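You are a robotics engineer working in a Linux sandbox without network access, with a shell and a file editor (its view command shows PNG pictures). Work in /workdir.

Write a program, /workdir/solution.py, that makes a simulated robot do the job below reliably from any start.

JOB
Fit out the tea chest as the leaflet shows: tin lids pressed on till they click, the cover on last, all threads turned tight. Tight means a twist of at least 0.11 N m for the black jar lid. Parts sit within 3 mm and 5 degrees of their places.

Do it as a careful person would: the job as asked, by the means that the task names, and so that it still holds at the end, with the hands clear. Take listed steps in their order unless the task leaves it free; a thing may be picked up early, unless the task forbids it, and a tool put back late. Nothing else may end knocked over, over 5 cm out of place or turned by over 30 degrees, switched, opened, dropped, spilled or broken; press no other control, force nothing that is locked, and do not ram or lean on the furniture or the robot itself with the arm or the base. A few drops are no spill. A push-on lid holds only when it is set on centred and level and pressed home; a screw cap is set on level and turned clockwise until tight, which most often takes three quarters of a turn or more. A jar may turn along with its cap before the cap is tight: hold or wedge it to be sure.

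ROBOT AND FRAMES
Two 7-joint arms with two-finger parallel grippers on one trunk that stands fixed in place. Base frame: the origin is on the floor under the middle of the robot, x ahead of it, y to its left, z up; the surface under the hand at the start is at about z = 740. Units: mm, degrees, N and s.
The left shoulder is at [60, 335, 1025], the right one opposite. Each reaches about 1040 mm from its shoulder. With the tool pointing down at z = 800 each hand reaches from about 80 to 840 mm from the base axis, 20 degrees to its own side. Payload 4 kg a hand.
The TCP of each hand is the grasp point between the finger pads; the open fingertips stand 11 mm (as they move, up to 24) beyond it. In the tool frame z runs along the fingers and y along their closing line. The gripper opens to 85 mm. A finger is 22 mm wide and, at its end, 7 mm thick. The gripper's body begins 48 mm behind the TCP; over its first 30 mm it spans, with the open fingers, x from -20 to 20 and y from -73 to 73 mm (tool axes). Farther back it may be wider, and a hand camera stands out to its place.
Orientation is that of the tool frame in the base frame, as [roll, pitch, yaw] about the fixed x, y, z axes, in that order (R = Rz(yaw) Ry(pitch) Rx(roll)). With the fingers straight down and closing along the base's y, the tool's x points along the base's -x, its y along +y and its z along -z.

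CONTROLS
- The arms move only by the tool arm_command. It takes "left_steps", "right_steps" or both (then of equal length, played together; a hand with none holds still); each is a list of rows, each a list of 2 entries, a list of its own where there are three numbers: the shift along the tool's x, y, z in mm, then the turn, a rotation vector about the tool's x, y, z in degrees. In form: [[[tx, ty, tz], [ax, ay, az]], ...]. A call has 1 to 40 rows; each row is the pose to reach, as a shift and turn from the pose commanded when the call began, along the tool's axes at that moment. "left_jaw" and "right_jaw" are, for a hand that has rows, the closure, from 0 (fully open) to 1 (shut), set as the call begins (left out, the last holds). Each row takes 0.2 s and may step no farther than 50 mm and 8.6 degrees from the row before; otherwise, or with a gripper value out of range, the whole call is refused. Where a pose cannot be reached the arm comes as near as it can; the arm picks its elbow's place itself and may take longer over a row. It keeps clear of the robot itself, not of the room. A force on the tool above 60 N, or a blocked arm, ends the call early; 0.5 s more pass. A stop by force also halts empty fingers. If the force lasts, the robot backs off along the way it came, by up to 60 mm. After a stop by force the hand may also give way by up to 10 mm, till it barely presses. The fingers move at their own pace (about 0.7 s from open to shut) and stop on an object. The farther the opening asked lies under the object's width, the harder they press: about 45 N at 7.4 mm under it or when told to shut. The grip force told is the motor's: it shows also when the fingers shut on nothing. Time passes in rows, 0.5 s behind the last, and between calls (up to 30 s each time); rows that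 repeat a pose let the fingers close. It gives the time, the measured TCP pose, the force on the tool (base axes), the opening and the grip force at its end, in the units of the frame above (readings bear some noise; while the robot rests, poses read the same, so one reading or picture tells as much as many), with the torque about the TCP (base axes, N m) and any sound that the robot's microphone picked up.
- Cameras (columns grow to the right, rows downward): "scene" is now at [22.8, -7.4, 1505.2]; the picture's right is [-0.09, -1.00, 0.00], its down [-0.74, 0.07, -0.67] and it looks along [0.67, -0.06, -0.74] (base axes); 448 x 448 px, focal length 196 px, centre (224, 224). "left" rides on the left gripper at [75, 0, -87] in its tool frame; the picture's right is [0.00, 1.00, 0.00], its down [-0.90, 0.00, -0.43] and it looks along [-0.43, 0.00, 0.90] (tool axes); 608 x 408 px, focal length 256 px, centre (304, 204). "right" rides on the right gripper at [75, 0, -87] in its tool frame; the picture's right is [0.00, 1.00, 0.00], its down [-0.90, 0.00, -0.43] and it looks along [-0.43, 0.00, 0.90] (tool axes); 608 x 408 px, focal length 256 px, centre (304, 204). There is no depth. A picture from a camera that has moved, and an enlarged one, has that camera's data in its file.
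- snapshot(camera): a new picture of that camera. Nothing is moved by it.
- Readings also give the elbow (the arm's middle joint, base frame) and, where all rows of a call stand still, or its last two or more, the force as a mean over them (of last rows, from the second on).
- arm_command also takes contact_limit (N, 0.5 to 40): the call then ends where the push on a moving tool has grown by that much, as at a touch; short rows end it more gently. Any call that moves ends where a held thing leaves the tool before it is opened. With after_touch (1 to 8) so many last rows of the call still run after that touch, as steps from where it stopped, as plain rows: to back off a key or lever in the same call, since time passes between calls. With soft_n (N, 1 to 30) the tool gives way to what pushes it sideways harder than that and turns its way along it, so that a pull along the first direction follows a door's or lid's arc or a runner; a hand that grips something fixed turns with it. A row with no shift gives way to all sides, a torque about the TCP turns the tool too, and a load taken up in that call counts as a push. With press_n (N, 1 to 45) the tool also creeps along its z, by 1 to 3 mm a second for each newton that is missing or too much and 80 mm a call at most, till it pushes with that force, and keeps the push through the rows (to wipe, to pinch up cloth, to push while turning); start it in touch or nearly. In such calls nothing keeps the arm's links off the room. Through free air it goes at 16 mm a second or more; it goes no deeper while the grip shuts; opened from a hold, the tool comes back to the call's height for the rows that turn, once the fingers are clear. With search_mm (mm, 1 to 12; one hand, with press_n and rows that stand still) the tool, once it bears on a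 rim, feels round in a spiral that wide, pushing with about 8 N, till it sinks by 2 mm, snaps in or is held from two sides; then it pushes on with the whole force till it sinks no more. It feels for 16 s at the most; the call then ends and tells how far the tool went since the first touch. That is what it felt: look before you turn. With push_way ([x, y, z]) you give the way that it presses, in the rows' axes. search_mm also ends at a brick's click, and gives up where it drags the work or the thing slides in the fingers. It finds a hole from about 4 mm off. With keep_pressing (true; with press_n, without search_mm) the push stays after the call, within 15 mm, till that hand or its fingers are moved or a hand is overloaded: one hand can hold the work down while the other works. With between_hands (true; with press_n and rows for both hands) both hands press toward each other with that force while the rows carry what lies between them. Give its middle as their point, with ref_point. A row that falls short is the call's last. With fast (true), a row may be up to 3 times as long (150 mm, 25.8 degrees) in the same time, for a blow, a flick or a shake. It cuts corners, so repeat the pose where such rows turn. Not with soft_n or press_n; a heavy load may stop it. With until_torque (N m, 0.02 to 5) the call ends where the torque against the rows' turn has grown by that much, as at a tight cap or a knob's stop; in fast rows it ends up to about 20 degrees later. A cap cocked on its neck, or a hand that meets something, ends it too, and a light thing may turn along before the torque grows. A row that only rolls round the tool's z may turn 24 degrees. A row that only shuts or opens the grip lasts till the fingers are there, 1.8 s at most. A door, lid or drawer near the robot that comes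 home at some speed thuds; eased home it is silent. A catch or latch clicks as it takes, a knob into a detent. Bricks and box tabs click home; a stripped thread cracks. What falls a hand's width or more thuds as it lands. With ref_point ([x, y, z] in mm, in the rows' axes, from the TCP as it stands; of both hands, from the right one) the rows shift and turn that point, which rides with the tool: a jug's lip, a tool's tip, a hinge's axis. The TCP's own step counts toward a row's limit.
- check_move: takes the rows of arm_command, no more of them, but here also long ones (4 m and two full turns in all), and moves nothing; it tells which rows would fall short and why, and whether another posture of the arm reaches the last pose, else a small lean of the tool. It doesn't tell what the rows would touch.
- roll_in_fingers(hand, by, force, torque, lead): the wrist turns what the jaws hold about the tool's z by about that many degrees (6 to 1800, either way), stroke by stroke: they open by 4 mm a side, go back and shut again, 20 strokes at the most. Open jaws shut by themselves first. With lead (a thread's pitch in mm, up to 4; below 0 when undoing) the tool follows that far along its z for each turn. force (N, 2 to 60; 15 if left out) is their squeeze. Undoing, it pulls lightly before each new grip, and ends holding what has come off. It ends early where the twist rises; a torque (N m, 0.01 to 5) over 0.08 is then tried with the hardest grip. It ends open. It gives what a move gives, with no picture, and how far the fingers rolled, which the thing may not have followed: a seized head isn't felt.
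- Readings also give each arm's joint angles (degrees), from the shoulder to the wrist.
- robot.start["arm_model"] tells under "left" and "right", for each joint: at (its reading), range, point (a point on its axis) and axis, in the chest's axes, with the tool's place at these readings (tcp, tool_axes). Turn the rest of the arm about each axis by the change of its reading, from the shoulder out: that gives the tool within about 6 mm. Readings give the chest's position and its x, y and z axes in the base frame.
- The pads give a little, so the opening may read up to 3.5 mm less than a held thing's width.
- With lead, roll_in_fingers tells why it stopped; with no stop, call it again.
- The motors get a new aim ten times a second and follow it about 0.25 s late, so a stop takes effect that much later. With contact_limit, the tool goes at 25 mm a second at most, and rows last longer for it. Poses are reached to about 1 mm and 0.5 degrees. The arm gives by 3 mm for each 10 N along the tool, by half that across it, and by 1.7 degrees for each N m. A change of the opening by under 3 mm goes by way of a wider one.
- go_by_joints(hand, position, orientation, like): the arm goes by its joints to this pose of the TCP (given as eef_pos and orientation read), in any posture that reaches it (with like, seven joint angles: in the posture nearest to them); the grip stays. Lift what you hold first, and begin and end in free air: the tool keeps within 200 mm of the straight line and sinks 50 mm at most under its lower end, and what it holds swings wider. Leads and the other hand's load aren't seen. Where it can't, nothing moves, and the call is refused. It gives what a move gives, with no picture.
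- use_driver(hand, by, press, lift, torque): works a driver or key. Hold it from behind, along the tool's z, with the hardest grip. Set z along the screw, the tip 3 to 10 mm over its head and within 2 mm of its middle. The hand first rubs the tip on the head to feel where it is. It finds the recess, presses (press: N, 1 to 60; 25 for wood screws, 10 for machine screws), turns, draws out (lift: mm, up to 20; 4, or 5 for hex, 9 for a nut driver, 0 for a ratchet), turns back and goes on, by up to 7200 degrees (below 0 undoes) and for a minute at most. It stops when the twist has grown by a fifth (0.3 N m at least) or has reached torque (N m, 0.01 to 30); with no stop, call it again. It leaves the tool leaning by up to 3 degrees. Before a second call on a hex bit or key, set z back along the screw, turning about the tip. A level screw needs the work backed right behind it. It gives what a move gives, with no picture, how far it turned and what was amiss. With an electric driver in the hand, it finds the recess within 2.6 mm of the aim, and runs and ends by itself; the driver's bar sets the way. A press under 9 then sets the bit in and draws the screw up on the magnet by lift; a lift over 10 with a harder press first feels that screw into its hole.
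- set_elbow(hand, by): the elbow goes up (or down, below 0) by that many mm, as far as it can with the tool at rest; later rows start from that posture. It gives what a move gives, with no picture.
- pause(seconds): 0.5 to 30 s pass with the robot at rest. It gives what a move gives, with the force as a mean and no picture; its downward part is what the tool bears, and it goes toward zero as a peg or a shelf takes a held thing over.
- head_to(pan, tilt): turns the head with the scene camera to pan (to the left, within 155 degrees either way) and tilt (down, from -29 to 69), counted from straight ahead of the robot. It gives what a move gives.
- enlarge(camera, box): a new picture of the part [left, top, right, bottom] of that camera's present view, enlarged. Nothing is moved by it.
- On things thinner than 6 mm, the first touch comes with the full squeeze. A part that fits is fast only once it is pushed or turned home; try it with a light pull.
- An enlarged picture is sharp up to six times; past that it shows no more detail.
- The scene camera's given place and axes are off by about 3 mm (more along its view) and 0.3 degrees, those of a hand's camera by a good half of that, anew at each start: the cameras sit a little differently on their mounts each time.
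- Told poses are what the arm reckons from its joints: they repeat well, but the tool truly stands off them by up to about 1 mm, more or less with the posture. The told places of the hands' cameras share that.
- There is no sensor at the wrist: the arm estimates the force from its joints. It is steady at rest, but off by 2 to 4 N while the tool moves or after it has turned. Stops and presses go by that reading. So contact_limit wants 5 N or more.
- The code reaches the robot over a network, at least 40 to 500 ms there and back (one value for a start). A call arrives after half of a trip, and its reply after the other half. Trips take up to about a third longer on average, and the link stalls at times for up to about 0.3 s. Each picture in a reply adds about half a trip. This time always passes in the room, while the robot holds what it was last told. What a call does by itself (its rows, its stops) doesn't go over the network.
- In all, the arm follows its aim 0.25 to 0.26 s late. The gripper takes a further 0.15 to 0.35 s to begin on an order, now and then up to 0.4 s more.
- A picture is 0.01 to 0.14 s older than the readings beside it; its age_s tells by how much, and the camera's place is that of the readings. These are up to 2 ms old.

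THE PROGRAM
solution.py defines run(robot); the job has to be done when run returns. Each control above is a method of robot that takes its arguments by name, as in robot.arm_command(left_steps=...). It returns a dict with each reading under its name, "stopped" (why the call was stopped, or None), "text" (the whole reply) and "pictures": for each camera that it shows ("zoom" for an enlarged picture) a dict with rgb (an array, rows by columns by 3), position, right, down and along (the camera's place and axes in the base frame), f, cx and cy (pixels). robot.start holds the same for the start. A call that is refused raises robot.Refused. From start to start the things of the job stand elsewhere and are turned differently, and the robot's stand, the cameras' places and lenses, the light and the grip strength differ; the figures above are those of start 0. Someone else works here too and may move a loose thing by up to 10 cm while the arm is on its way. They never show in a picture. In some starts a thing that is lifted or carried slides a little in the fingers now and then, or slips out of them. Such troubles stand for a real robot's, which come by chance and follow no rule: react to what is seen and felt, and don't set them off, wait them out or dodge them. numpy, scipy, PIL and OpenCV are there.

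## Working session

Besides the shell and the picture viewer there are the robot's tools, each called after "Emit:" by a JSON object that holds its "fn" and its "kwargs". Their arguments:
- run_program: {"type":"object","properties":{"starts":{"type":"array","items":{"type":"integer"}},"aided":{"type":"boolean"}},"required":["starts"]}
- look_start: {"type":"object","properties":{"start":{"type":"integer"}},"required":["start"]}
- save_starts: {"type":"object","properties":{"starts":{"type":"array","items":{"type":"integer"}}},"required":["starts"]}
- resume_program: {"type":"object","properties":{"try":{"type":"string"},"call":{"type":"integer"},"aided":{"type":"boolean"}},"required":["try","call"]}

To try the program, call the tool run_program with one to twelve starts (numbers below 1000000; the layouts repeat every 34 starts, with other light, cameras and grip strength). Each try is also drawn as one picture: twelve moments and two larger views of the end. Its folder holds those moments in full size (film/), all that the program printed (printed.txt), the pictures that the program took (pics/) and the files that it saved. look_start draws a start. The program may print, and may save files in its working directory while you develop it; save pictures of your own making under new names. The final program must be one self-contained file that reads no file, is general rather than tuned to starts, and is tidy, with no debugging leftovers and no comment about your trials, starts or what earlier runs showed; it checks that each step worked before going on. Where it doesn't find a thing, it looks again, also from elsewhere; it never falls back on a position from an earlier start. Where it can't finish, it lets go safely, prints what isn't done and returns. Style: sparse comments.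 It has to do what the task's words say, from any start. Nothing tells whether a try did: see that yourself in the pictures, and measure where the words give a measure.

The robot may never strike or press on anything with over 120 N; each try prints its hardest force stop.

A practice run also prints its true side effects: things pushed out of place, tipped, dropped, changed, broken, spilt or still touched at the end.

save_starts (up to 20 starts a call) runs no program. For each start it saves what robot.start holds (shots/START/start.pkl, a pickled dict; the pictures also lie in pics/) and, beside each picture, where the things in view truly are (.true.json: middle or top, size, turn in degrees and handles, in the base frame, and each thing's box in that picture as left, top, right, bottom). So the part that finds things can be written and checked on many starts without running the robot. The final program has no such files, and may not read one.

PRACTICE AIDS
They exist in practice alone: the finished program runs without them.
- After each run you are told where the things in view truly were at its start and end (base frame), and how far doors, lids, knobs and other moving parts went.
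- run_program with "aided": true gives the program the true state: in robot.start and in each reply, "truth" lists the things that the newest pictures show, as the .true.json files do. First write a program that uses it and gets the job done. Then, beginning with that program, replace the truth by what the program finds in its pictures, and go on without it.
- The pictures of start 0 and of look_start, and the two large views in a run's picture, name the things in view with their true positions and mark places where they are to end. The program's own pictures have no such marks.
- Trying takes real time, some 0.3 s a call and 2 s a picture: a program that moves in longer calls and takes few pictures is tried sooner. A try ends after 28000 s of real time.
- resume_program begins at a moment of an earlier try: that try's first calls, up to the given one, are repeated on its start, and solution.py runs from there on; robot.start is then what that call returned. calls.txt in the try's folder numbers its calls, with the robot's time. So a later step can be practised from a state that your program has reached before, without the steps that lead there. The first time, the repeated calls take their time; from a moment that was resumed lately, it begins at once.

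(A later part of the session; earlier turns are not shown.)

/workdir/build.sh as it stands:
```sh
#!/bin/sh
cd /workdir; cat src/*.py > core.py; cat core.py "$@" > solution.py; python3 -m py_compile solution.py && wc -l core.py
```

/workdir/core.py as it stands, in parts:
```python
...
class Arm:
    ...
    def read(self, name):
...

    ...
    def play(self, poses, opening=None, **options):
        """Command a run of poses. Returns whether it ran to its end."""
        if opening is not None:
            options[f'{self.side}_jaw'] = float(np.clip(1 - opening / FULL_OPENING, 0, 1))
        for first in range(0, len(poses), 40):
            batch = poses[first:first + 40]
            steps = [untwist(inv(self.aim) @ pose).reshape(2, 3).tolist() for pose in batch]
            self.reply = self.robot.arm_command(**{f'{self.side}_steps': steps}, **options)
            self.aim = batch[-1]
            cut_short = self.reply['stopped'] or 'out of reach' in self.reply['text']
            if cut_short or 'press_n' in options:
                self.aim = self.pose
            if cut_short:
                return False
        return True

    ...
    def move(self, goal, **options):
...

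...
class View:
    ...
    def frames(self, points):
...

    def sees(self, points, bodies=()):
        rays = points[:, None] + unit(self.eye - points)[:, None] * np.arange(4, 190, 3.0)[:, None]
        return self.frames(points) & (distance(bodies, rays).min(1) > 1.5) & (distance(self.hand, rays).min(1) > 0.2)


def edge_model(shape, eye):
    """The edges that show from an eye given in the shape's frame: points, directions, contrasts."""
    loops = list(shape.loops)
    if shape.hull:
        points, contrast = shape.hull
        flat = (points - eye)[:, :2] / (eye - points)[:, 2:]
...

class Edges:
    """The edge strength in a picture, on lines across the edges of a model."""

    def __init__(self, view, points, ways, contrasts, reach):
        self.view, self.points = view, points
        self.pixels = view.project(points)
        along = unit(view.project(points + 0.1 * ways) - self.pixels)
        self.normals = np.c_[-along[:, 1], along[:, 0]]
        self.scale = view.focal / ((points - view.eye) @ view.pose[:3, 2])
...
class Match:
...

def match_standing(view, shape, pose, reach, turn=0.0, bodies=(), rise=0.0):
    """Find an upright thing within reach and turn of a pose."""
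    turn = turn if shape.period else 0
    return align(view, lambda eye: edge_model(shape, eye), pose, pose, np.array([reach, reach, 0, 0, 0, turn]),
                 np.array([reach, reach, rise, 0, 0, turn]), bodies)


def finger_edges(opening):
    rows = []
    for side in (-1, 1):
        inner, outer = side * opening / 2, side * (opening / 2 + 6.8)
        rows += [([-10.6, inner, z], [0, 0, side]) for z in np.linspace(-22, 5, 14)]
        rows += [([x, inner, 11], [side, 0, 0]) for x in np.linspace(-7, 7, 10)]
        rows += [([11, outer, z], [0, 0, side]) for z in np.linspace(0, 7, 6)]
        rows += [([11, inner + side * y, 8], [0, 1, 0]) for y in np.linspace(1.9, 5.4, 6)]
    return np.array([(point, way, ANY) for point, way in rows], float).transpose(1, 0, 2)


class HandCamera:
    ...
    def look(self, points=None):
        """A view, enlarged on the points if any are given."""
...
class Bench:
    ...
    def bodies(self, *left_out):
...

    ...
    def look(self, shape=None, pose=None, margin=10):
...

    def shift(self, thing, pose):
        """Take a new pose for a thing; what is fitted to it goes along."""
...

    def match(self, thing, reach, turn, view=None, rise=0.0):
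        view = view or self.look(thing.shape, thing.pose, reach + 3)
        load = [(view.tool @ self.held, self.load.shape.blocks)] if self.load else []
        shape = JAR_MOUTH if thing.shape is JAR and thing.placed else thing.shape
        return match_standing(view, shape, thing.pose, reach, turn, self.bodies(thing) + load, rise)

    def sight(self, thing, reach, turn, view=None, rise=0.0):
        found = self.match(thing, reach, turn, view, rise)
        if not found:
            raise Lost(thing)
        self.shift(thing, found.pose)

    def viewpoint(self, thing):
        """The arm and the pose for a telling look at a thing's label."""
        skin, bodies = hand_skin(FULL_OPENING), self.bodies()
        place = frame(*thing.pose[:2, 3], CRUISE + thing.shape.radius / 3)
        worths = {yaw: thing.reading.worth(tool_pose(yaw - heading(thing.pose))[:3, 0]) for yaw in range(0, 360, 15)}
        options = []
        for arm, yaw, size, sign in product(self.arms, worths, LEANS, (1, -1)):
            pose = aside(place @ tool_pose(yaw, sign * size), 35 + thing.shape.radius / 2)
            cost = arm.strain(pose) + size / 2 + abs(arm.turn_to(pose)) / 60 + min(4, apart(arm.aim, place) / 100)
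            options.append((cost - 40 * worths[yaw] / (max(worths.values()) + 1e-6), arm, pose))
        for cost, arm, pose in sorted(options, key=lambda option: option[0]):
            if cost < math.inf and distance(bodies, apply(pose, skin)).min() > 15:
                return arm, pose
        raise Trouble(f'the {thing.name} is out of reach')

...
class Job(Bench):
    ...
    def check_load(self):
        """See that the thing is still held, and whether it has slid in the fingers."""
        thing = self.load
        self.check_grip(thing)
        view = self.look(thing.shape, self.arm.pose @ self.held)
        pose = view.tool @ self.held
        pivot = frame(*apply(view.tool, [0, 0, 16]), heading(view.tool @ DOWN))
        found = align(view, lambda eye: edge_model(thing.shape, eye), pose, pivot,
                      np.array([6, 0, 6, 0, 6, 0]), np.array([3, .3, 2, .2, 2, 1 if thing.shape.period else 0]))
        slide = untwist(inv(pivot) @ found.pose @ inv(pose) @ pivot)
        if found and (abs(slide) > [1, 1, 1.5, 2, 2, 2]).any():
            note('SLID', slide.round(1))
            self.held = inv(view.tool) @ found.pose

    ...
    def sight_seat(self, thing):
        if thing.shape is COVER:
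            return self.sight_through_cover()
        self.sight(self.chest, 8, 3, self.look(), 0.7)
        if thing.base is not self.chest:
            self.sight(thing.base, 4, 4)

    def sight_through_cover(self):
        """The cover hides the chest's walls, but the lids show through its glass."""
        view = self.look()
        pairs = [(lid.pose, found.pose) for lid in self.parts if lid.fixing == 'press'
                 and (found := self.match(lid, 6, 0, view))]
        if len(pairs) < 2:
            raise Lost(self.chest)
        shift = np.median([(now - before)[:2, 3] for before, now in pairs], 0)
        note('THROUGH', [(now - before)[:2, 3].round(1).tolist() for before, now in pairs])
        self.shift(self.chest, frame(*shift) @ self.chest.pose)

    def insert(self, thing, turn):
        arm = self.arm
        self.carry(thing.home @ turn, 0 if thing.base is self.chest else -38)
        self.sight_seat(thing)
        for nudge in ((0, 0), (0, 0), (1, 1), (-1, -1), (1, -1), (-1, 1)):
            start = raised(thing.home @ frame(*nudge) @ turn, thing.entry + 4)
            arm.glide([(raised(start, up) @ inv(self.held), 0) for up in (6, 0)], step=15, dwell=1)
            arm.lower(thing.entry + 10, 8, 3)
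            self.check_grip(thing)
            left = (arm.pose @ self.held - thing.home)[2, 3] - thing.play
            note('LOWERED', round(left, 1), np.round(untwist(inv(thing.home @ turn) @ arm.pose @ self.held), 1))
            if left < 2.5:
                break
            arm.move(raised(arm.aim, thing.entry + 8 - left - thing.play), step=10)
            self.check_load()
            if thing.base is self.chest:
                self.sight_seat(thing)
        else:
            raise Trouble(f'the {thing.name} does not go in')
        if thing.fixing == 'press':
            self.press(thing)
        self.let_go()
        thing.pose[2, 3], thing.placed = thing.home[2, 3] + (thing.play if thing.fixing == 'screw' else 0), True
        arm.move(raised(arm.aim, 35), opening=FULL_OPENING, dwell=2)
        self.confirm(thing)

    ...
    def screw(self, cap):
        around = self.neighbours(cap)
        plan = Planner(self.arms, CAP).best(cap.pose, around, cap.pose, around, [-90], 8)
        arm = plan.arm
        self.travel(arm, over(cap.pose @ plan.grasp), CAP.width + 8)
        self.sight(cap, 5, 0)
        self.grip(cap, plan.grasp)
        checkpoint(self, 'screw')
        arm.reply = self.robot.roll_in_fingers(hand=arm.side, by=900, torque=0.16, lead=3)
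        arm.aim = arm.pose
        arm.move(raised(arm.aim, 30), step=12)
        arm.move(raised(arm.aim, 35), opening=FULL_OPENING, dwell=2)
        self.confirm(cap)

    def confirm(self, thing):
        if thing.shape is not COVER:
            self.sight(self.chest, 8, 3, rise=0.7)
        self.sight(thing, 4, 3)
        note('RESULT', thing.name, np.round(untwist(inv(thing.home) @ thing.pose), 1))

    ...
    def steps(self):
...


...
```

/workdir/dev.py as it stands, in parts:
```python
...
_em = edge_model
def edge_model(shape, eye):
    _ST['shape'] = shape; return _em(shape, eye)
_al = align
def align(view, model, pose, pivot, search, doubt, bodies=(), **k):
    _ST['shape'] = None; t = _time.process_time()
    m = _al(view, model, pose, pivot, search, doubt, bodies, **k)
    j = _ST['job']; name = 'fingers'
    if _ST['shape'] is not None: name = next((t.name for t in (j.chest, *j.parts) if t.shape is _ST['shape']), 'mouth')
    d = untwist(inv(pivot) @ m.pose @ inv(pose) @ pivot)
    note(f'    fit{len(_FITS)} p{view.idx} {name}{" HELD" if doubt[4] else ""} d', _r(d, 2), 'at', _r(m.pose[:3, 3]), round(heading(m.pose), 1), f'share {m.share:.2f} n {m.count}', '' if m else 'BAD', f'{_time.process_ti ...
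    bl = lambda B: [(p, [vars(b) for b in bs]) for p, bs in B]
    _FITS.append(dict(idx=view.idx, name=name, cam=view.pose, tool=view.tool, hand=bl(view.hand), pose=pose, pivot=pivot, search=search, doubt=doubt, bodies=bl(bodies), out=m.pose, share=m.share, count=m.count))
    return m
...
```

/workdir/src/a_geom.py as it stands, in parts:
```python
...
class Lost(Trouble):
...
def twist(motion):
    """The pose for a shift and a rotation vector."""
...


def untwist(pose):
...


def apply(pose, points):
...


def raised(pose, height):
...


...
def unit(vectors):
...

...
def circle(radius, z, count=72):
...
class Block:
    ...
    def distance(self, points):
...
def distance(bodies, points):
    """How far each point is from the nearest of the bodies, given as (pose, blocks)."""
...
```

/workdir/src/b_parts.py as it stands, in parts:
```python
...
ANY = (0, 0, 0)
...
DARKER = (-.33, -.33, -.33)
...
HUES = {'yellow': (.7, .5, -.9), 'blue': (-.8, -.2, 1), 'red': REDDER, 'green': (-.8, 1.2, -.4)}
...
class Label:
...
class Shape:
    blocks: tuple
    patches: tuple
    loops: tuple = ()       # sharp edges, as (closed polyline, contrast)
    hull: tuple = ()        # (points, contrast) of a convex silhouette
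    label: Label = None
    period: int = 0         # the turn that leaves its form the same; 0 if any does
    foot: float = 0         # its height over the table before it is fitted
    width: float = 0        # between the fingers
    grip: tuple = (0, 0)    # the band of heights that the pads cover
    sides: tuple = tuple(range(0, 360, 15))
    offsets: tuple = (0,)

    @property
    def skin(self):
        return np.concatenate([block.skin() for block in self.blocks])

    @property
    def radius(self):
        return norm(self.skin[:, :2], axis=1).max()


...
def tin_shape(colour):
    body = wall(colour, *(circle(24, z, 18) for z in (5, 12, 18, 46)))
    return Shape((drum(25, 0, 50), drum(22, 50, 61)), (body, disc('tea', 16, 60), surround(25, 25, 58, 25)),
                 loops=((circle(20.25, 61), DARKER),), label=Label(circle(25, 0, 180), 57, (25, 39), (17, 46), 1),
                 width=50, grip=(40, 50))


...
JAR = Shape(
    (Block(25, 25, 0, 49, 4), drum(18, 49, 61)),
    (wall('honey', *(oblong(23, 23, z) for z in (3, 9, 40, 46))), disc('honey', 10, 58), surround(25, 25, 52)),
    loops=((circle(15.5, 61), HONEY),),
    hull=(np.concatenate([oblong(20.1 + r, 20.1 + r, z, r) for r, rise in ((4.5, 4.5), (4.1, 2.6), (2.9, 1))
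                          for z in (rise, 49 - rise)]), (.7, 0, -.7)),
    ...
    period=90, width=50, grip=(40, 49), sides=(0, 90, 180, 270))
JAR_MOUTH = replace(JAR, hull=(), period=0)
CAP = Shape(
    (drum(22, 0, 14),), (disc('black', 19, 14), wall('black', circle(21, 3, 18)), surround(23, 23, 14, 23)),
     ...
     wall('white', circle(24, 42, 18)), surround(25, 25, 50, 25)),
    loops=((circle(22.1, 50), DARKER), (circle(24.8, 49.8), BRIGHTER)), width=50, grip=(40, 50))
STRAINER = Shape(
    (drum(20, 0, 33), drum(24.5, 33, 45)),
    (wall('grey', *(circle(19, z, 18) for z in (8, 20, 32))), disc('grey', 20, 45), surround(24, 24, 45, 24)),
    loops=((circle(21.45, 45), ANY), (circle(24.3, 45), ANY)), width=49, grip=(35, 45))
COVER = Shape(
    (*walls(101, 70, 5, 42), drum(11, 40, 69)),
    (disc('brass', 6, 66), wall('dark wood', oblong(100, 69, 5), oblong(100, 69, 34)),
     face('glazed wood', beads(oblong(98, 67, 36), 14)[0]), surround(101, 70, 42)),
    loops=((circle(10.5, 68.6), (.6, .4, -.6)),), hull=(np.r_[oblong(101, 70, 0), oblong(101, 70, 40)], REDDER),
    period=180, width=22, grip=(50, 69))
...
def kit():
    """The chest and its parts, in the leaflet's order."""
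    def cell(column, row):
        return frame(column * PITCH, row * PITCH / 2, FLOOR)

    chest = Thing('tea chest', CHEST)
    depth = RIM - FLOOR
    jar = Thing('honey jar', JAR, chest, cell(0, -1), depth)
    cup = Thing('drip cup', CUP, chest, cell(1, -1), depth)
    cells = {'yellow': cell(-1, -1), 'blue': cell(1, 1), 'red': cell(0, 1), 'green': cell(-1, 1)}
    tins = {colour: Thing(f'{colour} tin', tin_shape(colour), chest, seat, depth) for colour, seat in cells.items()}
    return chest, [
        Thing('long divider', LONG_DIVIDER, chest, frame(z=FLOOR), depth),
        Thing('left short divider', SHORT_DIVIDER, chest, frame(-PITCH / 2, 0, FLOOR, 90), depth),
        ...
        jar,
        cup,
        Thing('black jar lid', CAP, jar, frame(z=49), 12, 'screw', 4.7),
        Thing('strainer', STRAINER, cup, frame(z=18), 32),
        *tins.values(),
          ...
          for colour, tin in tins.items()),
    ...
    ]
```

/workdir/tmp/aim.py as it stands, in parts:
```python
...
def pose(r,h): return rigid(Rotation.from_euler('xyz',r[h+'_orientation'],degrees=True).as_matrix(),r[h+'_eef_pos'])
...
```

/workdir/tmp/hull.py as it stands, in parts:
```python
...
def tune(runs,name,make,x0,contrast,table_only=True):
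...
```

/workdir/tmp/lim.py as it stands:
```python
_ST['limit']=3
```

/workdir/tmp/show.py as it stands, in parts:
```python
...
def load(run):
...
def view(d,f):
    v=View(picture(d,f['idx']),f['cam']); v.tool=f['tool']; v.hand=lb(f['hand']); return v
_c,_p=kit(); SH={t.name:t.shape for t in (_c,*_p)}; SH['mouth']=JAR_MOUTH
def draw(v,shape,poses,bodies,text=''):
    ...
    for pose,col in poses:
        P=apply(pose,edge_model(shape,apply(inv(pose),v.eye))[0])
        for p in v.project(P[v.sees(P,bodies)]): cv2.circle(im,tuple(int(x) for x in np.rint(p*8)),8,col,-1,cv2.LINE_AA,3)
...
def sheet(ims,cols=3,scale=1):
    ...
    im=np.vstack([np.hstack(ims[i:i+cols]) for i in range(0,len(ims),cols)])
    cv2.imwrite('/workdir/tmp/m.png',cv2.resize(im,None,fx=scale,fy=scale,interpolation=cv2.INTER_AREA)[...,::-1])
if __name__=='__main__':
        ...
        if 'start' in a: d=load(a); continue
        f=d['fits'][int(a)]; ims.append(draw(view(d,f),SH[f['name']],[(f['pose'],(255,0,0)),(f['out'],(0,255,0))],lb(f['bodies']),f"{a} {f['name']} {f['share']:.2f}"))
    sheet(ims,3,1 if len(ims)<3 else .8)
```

```bash
cd /workdir && cat > tmp/held.py <<'EOF'
import sys; sys.path.insert(0,'/workdir/tmp')
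from show import *
np.set_printoptions(suppress=True)
H={'tin':lambda n:(np.r_[circle(24.9,0.3),circle(25,49)],HUES[n.split()[0]]),
   'cup':lambda n:(np.r_[circle(24.9,0.3),circle(24.8,49.8)],ANY),
   'strainer':lambda n:(np.r_[circle(19.7,0.3),circle(24.3,45)],ANY)}
d=load(sys.argv[1]); ims=[]
for a in sys.argv[2:]:
    f=d['fits'][int(a)]; v=view(d,f); n=f['name']
    sh=replace(SH[n],hull=H[n.split()[-1]](n))
    m=align(v,lambda e:edge_model(sh,e),f['pose'],f['pivot'],np.array([6,0,6,0,10,0]),np.array([3,.3,2,.2,5,0]))
    print(a,n,untwist(inv(f['pivot'])@m.pose@inv(f['pose'])@f['pivot']).round(2),m.share,m.count)
    ims.append(draw(v,sh,[(f['pose'],(255,0,0)),(m.pose,(0,255,0))],[],a))
sheet(ims,3,.8)
EOF
grep -n "HELD" runs/011_start4/log.txt | cut -c1-50 | sed -n '7,16p'; python3 tmp/held.py 011_start4 72 82 96 62 63 $(grep "cup HELD" runs/011_start4/log.txt | head -1 | sed 's/ *fit\([0-9]*\).*/\1/')
```

```text
108:    fit31 p36 honey jar HELD d [-0.16, 0.01, 0
110:    fit32 p37 honey jar HELD d [0.09, 0.01, -0
154:    fit41 p53 drip cup HELD d [0.14, -0.01, -0
156:    fit42 p54 drip cup HELD d [-0.12, 0.06, 0.
179:    fit49 p61 black jar lid HELD d [0.01, -0.0
181:    fit50 p62 black jar lid HELD d [0.04, 0.02
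219:    fit62 p74 strainer HELD d [-0.1, -0.0, 0.1
221:    fit63 p75 strainer HELD d [-0.41, -0.01, 0
247:    fit72 p84 yellow tin HELD d [-0.02, -0.0, 
249:    fit73 p85 yellow tin HELD d [-0.02, 0.02, 
72 yellow tin [0.01 0.   0.01 0.02 0.   0.  ] 0.8295454545454546 176
82 blue tin [ 0.53  0.03 -0.55 -0.   -0.79  0.  ] 0.7613636363636364 176
96 blue tin [ 0.91 -0.19 -2.01  0.01 -7.07  0.  ] 0.6180555555555556 144
62 strainer [ 0.5   0.01 -0.62 -0.   -0.39 -0.  ] 0.8442622950819673 244
63 strainer [ 0.18 -0.04 -0.55  0.02 -1.45  0.  ] 0.889344262295082 244
41 drip cup [ 0.2  -0.03 -0.29 -0.02 -0.29 -0.  ] 0.8629032258064516 248
```

View /workdir/tmp/m.png

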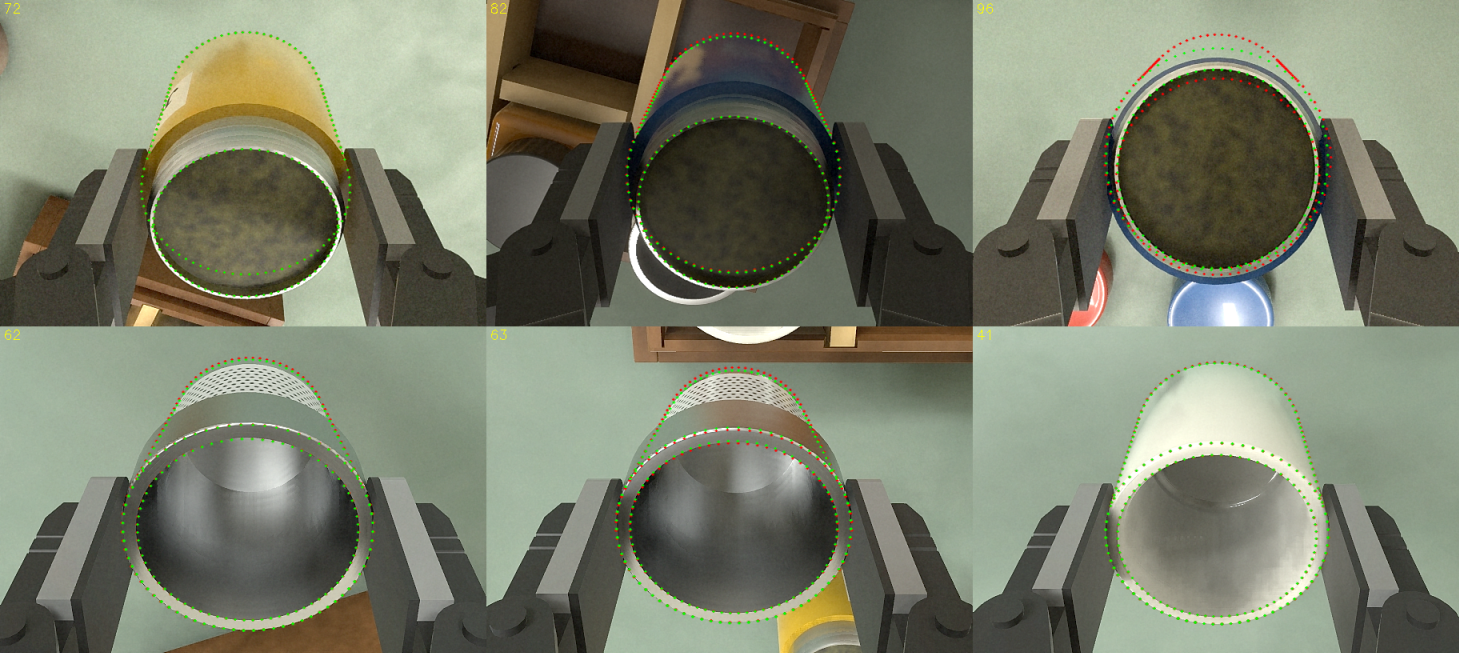

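```bash
cd /workdir && cat > tmp/h2.py <<'EOF'
from hull import *
R=['011_start4','007_start4']
for z0 in (3.,6.):
  tune(R,'strainer',lambda a,z,z2:np.r_[circle(a,z),circle(24.3,z2),circle(24.3,45)],np.array([19.7,z0,33]),ANY)
tune(R,'drip cup',lambda a,z,b:np.r_[circle(a,z),circle(b,49.8)],np.array([24.9,1,24.8]),ANY)
tune(R,'tin',lambda a,z,b,c:np.r_[circle(a,z),circle(b,49.5),circle(c,60.7)],np.array([24.9,1,24.8,21.3]),ANY)
EOF
cd tmp && python3 h2.py
```

```text
strainer 6 -0.463 -> [19.51  4.15 32.24] -0.522
strainer 6 -0.477 -> [19.97  5.78 33.36] -0.514
drip cup 7 -0.64 -> [25.1   2.27 24.79] -0.659
tin 9 -0.527 -> [25.02  1.5  24.88 21.12] -0.556
```

```bash
cd /workdir && python3 - <<'EOF'
import re
def sub(f,a,b):
    s=open(f).read(); assert s.count(a)==1,(f,a,s.count(a)); open(f,'w').write(s.replace(a,b))
open('tmp/ed.py','w').write('''def sub(f,a,b):
    f='/workdir/'+(f if '.' in f else __import__('glob').glob('/workdir/src/'+f+'_*')[0][9:])
    s=open(f).read(); assert s.count(a)==1,(f,a,s.count(a)); open(f,'w').write(s.replace(a,b))
def span(f,a,z,b):
    """replace from a up to (not including) z"""
    f='/workdir/'+(f if '.' in f else __import__('glob').glob('/workdir/src/'+f+'_*')[0][9:])
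    s=open(f).read(); assert s.count(a)==1,(f,a,s.count(a)); i=s.index(a); j=s.index(z,i+1) if z else len(s); open(f,'w').write(s[:i]+b+s[j:])
''')
EOF
cat > tmp/e.py <<'EOF'
from ed import *
span('c',"            self.aim = batch[-1]\n","            if cut_short:\n",'''            cut_short = self.reply['stopped'] or 'out of reach' in self.reply['text']
            # The commanded pose is known only by reckoning, so it is drawn toward the measured one.
            doubt = 1 if cut_short or 'press_n' in options else min(1, norm(steps[-1][0]) / 90)
            self.aim = batch[-1] @ twist(doubt * untwist(inv(batch[-1]) @ self.pose))
''')
sub('b',"""                 loops=((circle(20.25, 61), DARKER),), label=Label(circle(25, 0, 180), 57, (25, 39), (17, 46), 1),
                 width=50, grip=(40, 50))""","""                 loops=((circle(20.25, 61), DARKER),),
                 hull=(np.r_[circle(25, 1.2), circle(24.9, 49.5), circle(21.1, 60.7)], ANY),
                 label=Label(circle(25, 0, 180), 57, (25, 39), (17, 46), 1), width=50, grip=(40, 50))""")
sub('b',"JAR_MOUTH = replace(JAR, hull=(), period=0)\n","")
sub('b',"BRIGHTER)), width=50, grip=(40, 50))","BRIGHTER)),\n    hull=(np.r_[circle(25, 1.8), circle(24.8, 49.8)], ANY), width=50, grip=(40, 50))")
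sub('b',"ANY)), width=49, grip=(35, 45))","ANY)),\n    hull=(np.r_[circle(19.6, 4.4), circle(24.3, 33), circle(24.3, 45)], ANY), width=49, grip=(35, 45))")
sub('b','''    @property
    def home(self):''','''    @property
    def looks(self):
        """In the chest, a thing that has sharp edges is known by them alone."""
        return replace(self.shape, hull=()) if self.placed and self.shape.loops else self.shape

    @property
    def home(self):''')
span('d',"    def sees(","def edge_model",'''    def sees(self, points, bodies=()):
        return self.frames(points) & unhidden(points, self.eye, bodies) & unhidden(points, self.eye, self.hand, 0.2)


def unhidden(points, eye, bodies, margin=1.5):
    rays = points[:, None] + unit(eye - points)[:, None] * np.arange(4, 190, 3.0)[:, None]
    return distance(bodies, rays).min(1) > margin


''')
sub('d','''class Edges:''','''def group_model(members, eye):
    """The same for several (pose, shape) that may hide each other."""
    parts = []
    for pose, shape in members:
        points, ways, contrasts = edge_model(shape, apply(inv(pose), eye))
        edges = np.stack([apply(pose, points), ways @ pose[:3, :3].T, contrasts])
        parts.append(edges[:, unhidden(edges[0], eye, [(p, s.blocks) for p, s in members if p is not pose])])
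    return np.concatenate(parts, 1)


class Edges:''')
span('d',"def match_standing","def finger_edges","")
span('g',"    def match(","    def viewpoint",'''    def match(self, thing, reach, turn, view=None, rise=0.0):
        """Find an upright thing within reach and turn of its pose; the chest is sought with all it holds."""
        view = view or self.look(thing.shape, thing.pose, reach + 3)
        group = [thing] + [t for t in self.parts if t.placed and thing is self.chest]
        members = [(inv(thing.pose) @ t.pose, t.looks) for t in group]
        load = [(view.tool @ self.held, self.load.shape.blocks)] if self.load else []
        doubt = np.array([reach, reach, rise, 0, 0, turn if thing.shape.period else 0])
        return align(view, lambda eye: group_model(members, eye), thing.pose, thing.pose,
                     doubt * [1, 1, 0, 0, 0, 1], doubt, self.bodies(*group) + load)

    def sight(self, thing, reach, turn, view=None, rise=0.0):
        found = self.match(thing, reach, turn, view, rise)
        if not found:
            raise Lost(thing)
        self.shift(thing, found.pose)

''')
span('h',"        found = align(view, lambda eye: edge_model(thing.shape, eye), pose, pivot,","        slide =",'''        found = Match(pose)
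        for pitch in (0, 12, -12, 24, -24):
            if found.share < 0.8:
                start = pivot @ twist([0, 0, 0, 0, pitch, 0]) @ inv(pivot) @ pose
                other = align(view, lambda eye: edge_model(thing.shape, eye), start, pivot, np.array([6, 0, 6, 0, 6, 0]),
                              np.array([3, .3, 2, .2, 4, 1 if thing.shape.period else 0]))
                found = other if other.share > found.share + 0.08 else found
''')
span('h',"        if thing.shape is COVER:\n            return self.sight_through","        self.sight(self.chest, 8, 3, self.look(), 0.7)","")
span('h',"    def sight_through_cover","    def insert","")
sub('h',"""        arm.aim = arm.pose
        arm.move(raised(arm.aim, 30), step=12)""","""        arm.aim = arm.pose
        cap.pose = raised(cap.pose, -arm.reply['fingers rolled'] / 120)
        arm.move(raised(arm.aim, 30), step=12)""")
sub('h',"self.sight(thing, 4, 3)","self.sight(thing, 4, 3, rise=1)")
sub('dev.py','''    _ST['shape'] = shape; return _em(shape, eye)''','''    _ST['shape'] = _ST['shape'] or shape; return _em(shape, eye)
_gm = group_model
def group_model(members, eye):
    _ST['members'] = [(p, _name(s), bool(s.hull)) for p, s in members]; return _gm(members, eye)
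def _name(s):
    j = _ST['job']; return next(t.name for t in (j.chest, *j.parts) if t.shape.blocks is s.blocks)''')
sub('dev.py',"_ST['shape'] = None; t =","_ST['shape'] = _ST['members'] = None; t =")
sub('dev.py',"name = next((t.name for t in (j.chest, *j.parts) if t.shape is _ST['shape']), 'mouth')","name = _name(_ST['shape'])")
sub('dev.py',"dict(idx=view.idx, name=name,","dict(idx=view.idx, name=name, members=_ST['members'], call=_ST['n'],")
sub('tmp/show.py',"; SH['mouth']=JAR_MOUTH","\ndef members(f): return [(p,SH[n] if h else replace(SH[n],hull=())) for p,n,h in f.get('members') or [(np.eye(4),f['name'],1)]]")
sub('tmp/show.py',"edge_model(shape,apply","group_model(shape if isinstance(shape,list) else [(np.eye(4),shape)],apply")
sub('tmp/show.py',"draw(view(d,f),SH[f['name']],","draw(view(d,f),members(f),")
EOF
cd tmp && python3 e.py && cd .. && ./build.sh dev.py tmp/lim.py && python3 - <<'EOF'
import pickle
d=pickle.load(open('/workdir/runs/011_start4/dev.pkl','rb'))
r=[c for c in d['calls'] if c[0]=='roll_in_fingers'][0][2]; print({k:v for k,v in r.items() if k in('fingers rolled','strokes','stopped')}); print(r['truth'][:2])
EOF
```

```text
1338 core.py
{'stopped': 'the twist at the wrist rose to the torque asked for', 'fingers rolled': 347.0, 'strokes': 4}
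[{'name': 'tea chest', 'centre': [572.0, 83.0, 764.0], 'size': [202.0, 140.0, 48.0], 'yaw': -88.0, 'tilt': 0, 'foot_top_z': [740.0, 788.0]}, {'name': 'long divider', 'centre': [573.0, 83.0, 769.0], 'size': [184.0, 8.0, 38.0], 'yaw': -88.0, 'tilt': 0, 'foot_top_z': [750.0, 788.0]}]
```

Emit:
{"fn": "run_program", "kwargs": {"starts": [0,1,2,3,5,6], "aided": true}}

```text
start 0: the program ran to its end; ended at 431 s after 204 calls; force stops 0; side effects: none; picture: runs/012_start0/film.png
truly, at the start (base frame, mm): tea chest middle [553.0, 33.0, 764.0], turned -170.0 degrees; long divider middle [555.0, 240.0, 767.0], turned -79.0 degrees; short divider middle [514.0, 232.0, 767.0], turned -79.0 degrees; short divider middle [472.0, 224.0, 767.0], turned -79.0 degrees; green tea tin middle [548.0, -240.0, 770.0], turned -38.0 degrees; red tea tin middle [666.0, -448.0, 770.0], turned -82.0 degrees; blue tea tin middle [444.0, -568.0, 770.0], turned -2.0 degrees; yellow tea tin middle [738.0, -32.0, 770.0], turned 173.0 degrees; honey jar middle [660.0, -188.0, 770.0], turned 66.0 degrees; drip cup middle [606.0, 494.0, 765.0], turned -166.0 degrees; strainer basket middle [615.0, 405.0, 762.0], turned -80.0 degrees; chest cover middle [780.0, 214.0, 774.0], turned 110.0 degrees; green tin lid middle [437.0, -147.0, 747.0], turned -105.0 degrees; red tin lid middle [535.0, -355.0, 747.0], turned 54.0 degrees; blue tin lid middle [670.0, -304.0, 747.0], turned 28.0 degrees; yellow tin lid middle [446.0, -388.0, 747.0], turned -19.0 degrees
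truly, at the end (base frame, mm): tea chest middle [549.0, 29.0, 764.0], turned -180.0 degrees; long divider middle [549.0, 28.0, 769.0], turned 0.0 degrees; short divider middle [580.0, 29.0, 769.0], turned -90.0 degrees; short divider middle [517.0, 29.0, 769.0], turned -90.0 degrees; green tea tin middle [548.0, -240.0, 770.0], turned -38.0 degrees; yellow tea tin middle [738.0, -32.0, 770.0], turned 173.0 degrees; honey jar middle [549.0, 60.0, 780.0], turned 177.0 degrees; drip cup middle [487.0, 60.0, 775.0], turned 104.0 degrees; strainer basket middle [615.0, 405.0, 762.0], turned -80.0 degrees; chest cover middle [780.0, 214.0, 774.0], turned 110.0 degrees; green tin lid middle [437.0, -147.0, 747.0], turned -105.0 degrees; red tin lid middle [535.0, -355.0, 747.0], turned 54.0 degrees; blue tin lid middle [670.0, -304.0, 747.0], turned 28.0 degrees; yellow tin lid middle [446.0, -388.0, 747.0], turned -19.0 degrees; black jar lid middle [549.0, 60.0, 808.0], turned -171.0 degrees; slotted holder middle [514.0, 232.0, 748.0], turned -79.0 degrees
 _ST['troubles'] > _ST.get('limit', 99): raise RuntimeError('too many troubles')
                                               ^^^^^^^^^^^^^^^^^^^^^^^^^^^^^^^^^^^^^^^
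RuntimeError: too many troubles

start 1: the program ran to its end; ended at 134 s after 65 calls; force stops 0; side effects: none; picture: runs/012_start1/film.png
truly, at the start (base frame, mm): tea chest middle [571.0, -76.0, 764.0], turned -94.0 degrees; long divider middle [576.0, 155.0, 767.0], turned -84.0 degrees; short divider middle [535.0, 151.0, 767.0], turned -84.0 degrees; short divider middle [493.0, 146.0, 767.0], turned -84.0 degrees; green tea tin middle [652.0, -250.0, 770.0], turned 160.0 degrees; red tea tin middle [714.0, -353.0, 770.0], turned -173.0 degrees; blue tea tin middle [460.0, -467.0, 770.0], turned -86.0 degrees; yellow tea tin middle [729.0, -137.0, 770.0], turned -174.0 degrees; honey jar middle [463.0, -231.0, 770.0], turned 82.0 degrees; drip cup middle [824.0, 270.0, 765.0], turned 135.0 degrees; strainer basket middle [624.0, 365.0, 762.0], turned -70.0 degrees; chest cover middle [797.0, 77.0, 774.0], turned 161.0 degrees; green tin lid middle [545.0, -527.0, 747.0], turned -49.0 degrees; red tin lid middle [515.0, -347.0, 747.0], turned 148.0 degrees; blue tin lid middle [698.0, -567.0, 747.0], turned 74.0 degrees; yellow tin lid middle [576.0, -671.0, 747.0], turned 51.0 degrees
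truly, at the end (base frame, mm): tea chest middle [571.0, -76.0, 764.0], turned -94.0 degrees; long divider middle [576.0, 155.0, 767.0], turned -84.0 degrees; short divider middle [535.0, 151.0, 767.0], turned -84.0 degrees; short divider middle [493.0, 146.0, 767.0], turned -84.0 degrees; green tea tin middle [652.0, -250.0, 770.0], turned 160.0 degrees; red tea tin middle [714.0, -353.0, 770.0], turned -173.0 degrees; blue tea tin middle [460.0, -467.0, 770.0], turned -86.0 degrees; yellow tea tin middle [729.0, -137.0, 770.0], turned -174.0 degrees; honey jar middle [463.0, -231.0, 770.0], turned 82.0 degrees; drip cup middle [824.0, 270.0, 765.0], turned 135.0 degrees; strainer basket middle [624.0, 365.0, 762.0], turned -70.0 degrees; chest cover middle [797.0, 77.0, 774.0], turned 161.0 degrees; red tin lid middle [515.0, -347.0, 747.0], turned 148.0 degrees; yellow tin lid middle [576.0, -671.0, 747.0], turned 51.0 degrees; black jar lid middle [674.0, -434.0, 747.0], turned -174.0 degrees; slotted holder middle [535.0, 151.0, 748.0], turned -84.0 degrees
 _ST['troubles'] > _ST.get('limit', 99): raise RuntimeError('too many troubles')
                                               ^^^^^^^^^^^^^^^^^^^^^^^^^^^^^^^^^^^^^^^
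RuntimeError: too many troubles

start 2: the program ran to its end; ended at 112 s after 55 calls; force stops 0; side effects: chest long is still touched; picture: runs/012_start2/film.png
truly, at the start (base frame, mm): tea chest middle [717.0, 47.0, 764.0], turned -90.0 degrees; long divider middle [791.0, 282.0, 767.0], turned -118.0 degrees; short divider middle [754.0, 302.0, 767.0], turned -118.0 degrees; short divider middle [717.0, 321.0, 767.0], turned -118.0 degrees; green tea tin middle [852.0, 54.0, 770.0], turned 31.0 degrees; red tea tin middle [535.0, 48.0, 770.0], turned 4.0 degrees; blue tea tin middle [513.0, -65.0, 770.0], turned -44.0 degrees; yellow tea tin middle [649.0, -128.0, 770.0], turned -37.0 degrees; honey jar middle [797.0, -233.0, 770.0], turned 157.0 degrees; drip cup middle [622.0, 429.0, 765.0], turned -118.0 degrees; strainer basket middle [741.0, 522.0, 762.0], turned 73.0 degrees; chest cover middle [953.0, 263.0, 774.0], turned 99.0 degrees; green tin lid middle [625.0, -388.0, 747.0], turned 78.0 degrees; red tin lid middle [484.0, -454.0, 747.0], turned 158.0 degrees; blue tin lid middle [725.0, -110.0, 747.0], turned 1.0 degrees; yellow tin lid middle [522.0, -160.0, 747.0], turned -106.0 degrees
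truly, at the end (base frame, mm): tea chest middle [717.0, 47.0, 764.0], turned -90.0 degrees; long divider middle [792.0, 279.0, 777.0], turned -117.0 degrees; short divider middle [755.0, 301.0, 767.0], turned -118.0 degrees; short divider middle [718.0, 321.0, 767.0], turned -118.0 degrees; green tea tin middle [852.0, 54.0, 770.0], turned 31.0 degrees; red tea tin middle [535.0, 48.0, 770.0], turned 4.0 degrees; blue tea tin middle [513.0, -65.0, 770.0], turned -44.0 degrees; yellow tea tin middle [649.0, -128.0, 770.0], turned -37.0 degrees; honey jar middle [797.0, -233.0, 770.0], turned 157.0 degrees; drip cup middle [622.0, 429.0, 765.0], turned -118.0 degrees; strainer basket middle [741.0, 522.0, 762.0], turned 73.0 degrees; chest cover middle [953.0, 263.0, 774.0], turned 99.0 degrees; green tin lid middle [625.0, -388.0, 747.0], turned 78.0 degrees; red tin lid middle [484.0, -454.0, 747.0], turned 158.0 degrees; blue tin lid middle [725.0, -110.0, 747.0], turned 1.0 degrees; yellow tin lid middle [522.0, -160.0, 747.0], turned -106.0 degrees
~~~~~~~~^^^^^^^^^^^^
  File "solution.py", line 1229, in set_down
    raise Trouble(f'the {thing.name} met something over the table')
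<run_path>.Trouble: the long divider met something over the table

start 3: the program ran to its end; ended at 425 s after 241 calls; force stops 0; side effects: none; picture: runs/012_start3/film.png
truly, at the start (base frame, mm): tea chest middle [696.0, 61.0, 764.0], turned -93.0 degrees; long divider middle [727.0, 276.0, 767.0], turned -102.0 degrees; short divider middle [686.0, 285.0, 767.0], turned -102.0 degrees; short divider middle [645.0, 294.0, 767.0], turned -102.0 degrees; green tea tin middle [834.0, 21.0, 770.0], turned 46.0 degrees; red tea tin middle [559.0, 42.0, 770.0], turned -12.0 degrees; blue tea tin middle [852.0, -100.0, 770.0], turned -54.0 degrees; yellow tea tin middle [631.0, -166.0, 770.0], turned -127.0 degrees; honey jar middle [525.0, -133.0, 770.0], turned 10.0 degrees; drip cup middle [623.0, 495.0, 765.0], turned 83.0 degrees; strainer basket middle [731.0, 430.0, 762.0], turned -125.0 degrees; chest cover middle [910.0, 382.0, 774.0], turned 143.0 degrees; green tin lid middle [527.0, -238.0, 747.0], turned 55.0 degrees; red tin lid middle [731.0, -401.0, 747.0], turned -131.0 degrees; blue tin lid middle [530.0, -339.0, 747.0], turned 94.0 degrees; black jar lid middle [749.0, -95.0, 747.0], turned -39.0 degrees
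truly, at the end (base frame, mm): tea chest middle [696.0, 61.0, 764.0], turned -93.0 degrees; long divider middle [697.0, 61.0, 769.0], turned -93.0 degrees; short divider middle [698.0, 93.0, 769.0], turned -3.0 degrees; short divider middle [695.0, 30.0, 769.0], turned 177.0 degrees; green tea tin middle [834.0, 21.0, 770.0], turned 46.0 degrees; red tea tin middle [559.0, 42.0, 770.0], turned -12.0 degrees; blue tea tin middle [870.0, -159.0, 765.0], turned 17.0 degrees; yellow tea tin middle [670.0, 126.0, 780.0], turned -93.0 degrees; honey jar middle [665.0, 62.0, 780.0], turned -97.0 degrees; drip cup middle [664.0, 2.0, 775.0], turned 79.0 degrees; strainer basket middle [664.0, 2.0, 790.0], turned -158.0 degrees; chest cover middle [910.0, 382.0, 774.0], turned 143.0 degrees; green tin lid middle [527.0, -238.0, 747.0], turned 55.0 degrees; red tin lid middle [731.0, -401.0, 747.0], turned -131.0 degrees; blue tin lid middle [530.0, -339.0, 747.0], turned 94.0 degrees; yellow tin lid middle [746.0, -502.0, 747.0], turned 69.0 degrees
 _ST['troubles'] > _ST.get('limit', 99): raise RuntimeError('too many troubles')
                                               ^^^^^^^^^^^^^^^^^^^^^^^^^^^^^^^^^^^^^^^
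RuntimeError: too many troubles

start 5: the program ran to its end; ended at 654 s after 381 calls; force stops 0; side effects: none; picture: runs/012_start5/film.png
truly, at the start (base frame, mm): tea chest middle [600.0, 1.0, 764.0], turned -88.0 degrees; long divider middle [637.0, 257.0, 767.0], turned -67.0 degrees; short divider middle [598.0, 241.0, 767.0], turned -67.0 degrees; short divider middle [560.0, 225.0, 767.0], turned -67.0 degrees; green tea tin middle [405.0, -287.0, 770.0], turned -91.0 degrees; red tea tin middle [445.0, -78.0, 770.0], turned 69.0 degrees; blue tea tin middle [577.0, -202.0, 770.0], turned -73.0 degrees; yellow tea tin middle [428.0, 51.0, 770.0], turned 117.0 degrees; honey jar middle [776.0, 67.0, 770.0], turned 43.0 degrees; drip cup middle [617.0, 455.0, 765.0], turned -122.0 degrees; strainer basket middle [509.0, 425.0, 762.0], turned -162.0 degrees; chest cover middle [812.0, 265.0, 774.0], turned 54.0 degrees; green tin lid middle [378.0, -167.0, 747.0], turned 136.0 degrees; red tin lid middle [631.0, -415.0, 747.0], turned -112.0 degrees; blue tin lid middle [778.0, -493.0, 747.0], turned 148.0 degrees; yellow tin lid middle [645.0, -517.0, 747.0], turned 120.0 degrees
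truly, at the end (base frame, mm): tea chest middle [600.0, 0.0, 764.0], turned -91.0 degrees; long divider middle [600.0, 0.0, 769.0], turned -91.0 degrees; short divider middle [599.0, -31.0, 769.0], turned -1.0 degrees; short divider middle [600.0, 31.0, 769.0], turned -1.0 degrees; green tea tin middle [633.0, 61.0, 780.0], turned -92.0 degrees; red tea tin middle [633.0, 0.0, 780.0], turned -89.0 degrees; blue tea tin middle [632.0, -61.0, 780.0], turned -89.0 degrees; yellow tea tin middle [571.0, 64.0, 780.0], turned -92.0 degrees; honey jar middle [569.0, 0.0, 780.0], turned -95.0 degrees; drip cup middle [569.0, -61.0, 775.0], turned -92.0 degrees; strainer basket middle [568.0, -62.0, 790.0], turned 168.0 degrees; chest cover middle [812.0, 265.0, 774.0], turned 54.0 degrees; green tin lid middle [633.0, 61.0, 808.0], turned 102.0 degrees; red tin lid middle [633.0, 0.0, 808.0], turned -111.0 degrees; blue tin lid middle [632.0, -61.0, 808.0], turned 122.0 degrees; yellow tin lid middle [571.0, 64.0, 809.0], turned 147.0 degrees
 _ST['troubles'] > _ST.get('limit', 99): raise RuntimeError('too many troubles')
                                               ^^^^^^^^^^^^^^^^^^^^^^^^^^^^^^^^^^^^^^^
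RuntimeError: too many troubles

start 6: the program ran to its end; ended at 136 s after 65 calls; force stops 0; side effects: none; picture: runs/012_start6/film.png
truly, at the start (base frame, mm): tea chest middle [593.0, -12.0, 764.0], turned -15.0 degrees; long divider middle [612.0, 219.0, 767.0], turned -52.0 degrees; short divider middle [578.0, 193.0, 767.0], turned -52.0 degrees; short divider middle [545.0, 167.0, 767.0], turned -52.0 degrees; green tea tin middle [480.0, -354.0, 770.0], turned 135.0 degrees; red tea tin middle [631.0, -214.0, 770.0], turned 127.0 degrees; blue tea tin middle [706.0, -306.0, 770.0], turned 81.0 degrees; yellow tea tin middle [460.0, -155.0, 770.0], turned -19.0 degrees; honey jar middle [689.0, -433.0, 770.0], turned 5.0 degrees; drip cup middle [624.0, 437.0, 765.0], turned 51.0 degrees; strainer basket middle [825.0, 302.0, 762.0], turned 103.0 degrees; chest cover middle [869.0, 123.0, 774.0], turned 59.0 degrees; green tin lid middle [595.0, -521.0, 747.0], turned -100.0 degrees; red tin lid middle [369.0, -364.0, 747.0], turned -61.0 degrees; blue tin lid middle [750.0, -214.0, 747.0], turned 10.0 degrees; yellow tin lid middle [820.0, -536.0, 747.0], turned -5.0 degrees
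truly, at the end (base frame, mm): tea chest middle [593.0, -12.0, 764.0], turned -15.0 degrees; long divider middle [612.0, 219.0, 767.0], turned -52.0 degrees; short divider middle [578.0, 193.0, 767.0], turned -52.0 degrees; short divider middle [545.0, 167.0, 767.0], turned -52.0 degrees; green tea tin middle [480.0, -354.0, 770.0], turned 135.0 degrees; red tea tin middle [631.0, -214.0, 770.0], turned 127.0 degrees; blue tea tin middle [706.0, -306.0, 770.0], turned 81.0 degrees; yellow tea tin middle [460.0, -155.0, 770.0], turned -19.0 degrees; honey jar middle [689.0, -433.0, 770.0], turned 5.0 degrees; drip cup middle [624.0, 437.0, 765.0], turned 51.0 degrees; strainer basket middle [825.0, 302.0, 762.0], turned 103.0 degrees; chest cover middle [869.0, 123.0, 774.0], turned 59.0 degrees; green tin lid middle [595.0, -521.0, 747.0], turned -100.0 degrees; red tin lid middle [369.0, -364.0, 747.0], turned -61.0 degrees; blue tin lid middle [750.0, -214.0, 747.0], turned 10.0 degrees; yellow tin lid middle [820.0, -536.0, 747.0], turned -5.0 degrees
 _ST['troubles'] > _ST.get('limit', 99): raise RuntimeError('too many troubles')
                                               ^^^^^^^^^^^^^^^^^^^^^^^^^^^^^^^^^^^^^^^
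RuntimeError: too many troubles
```

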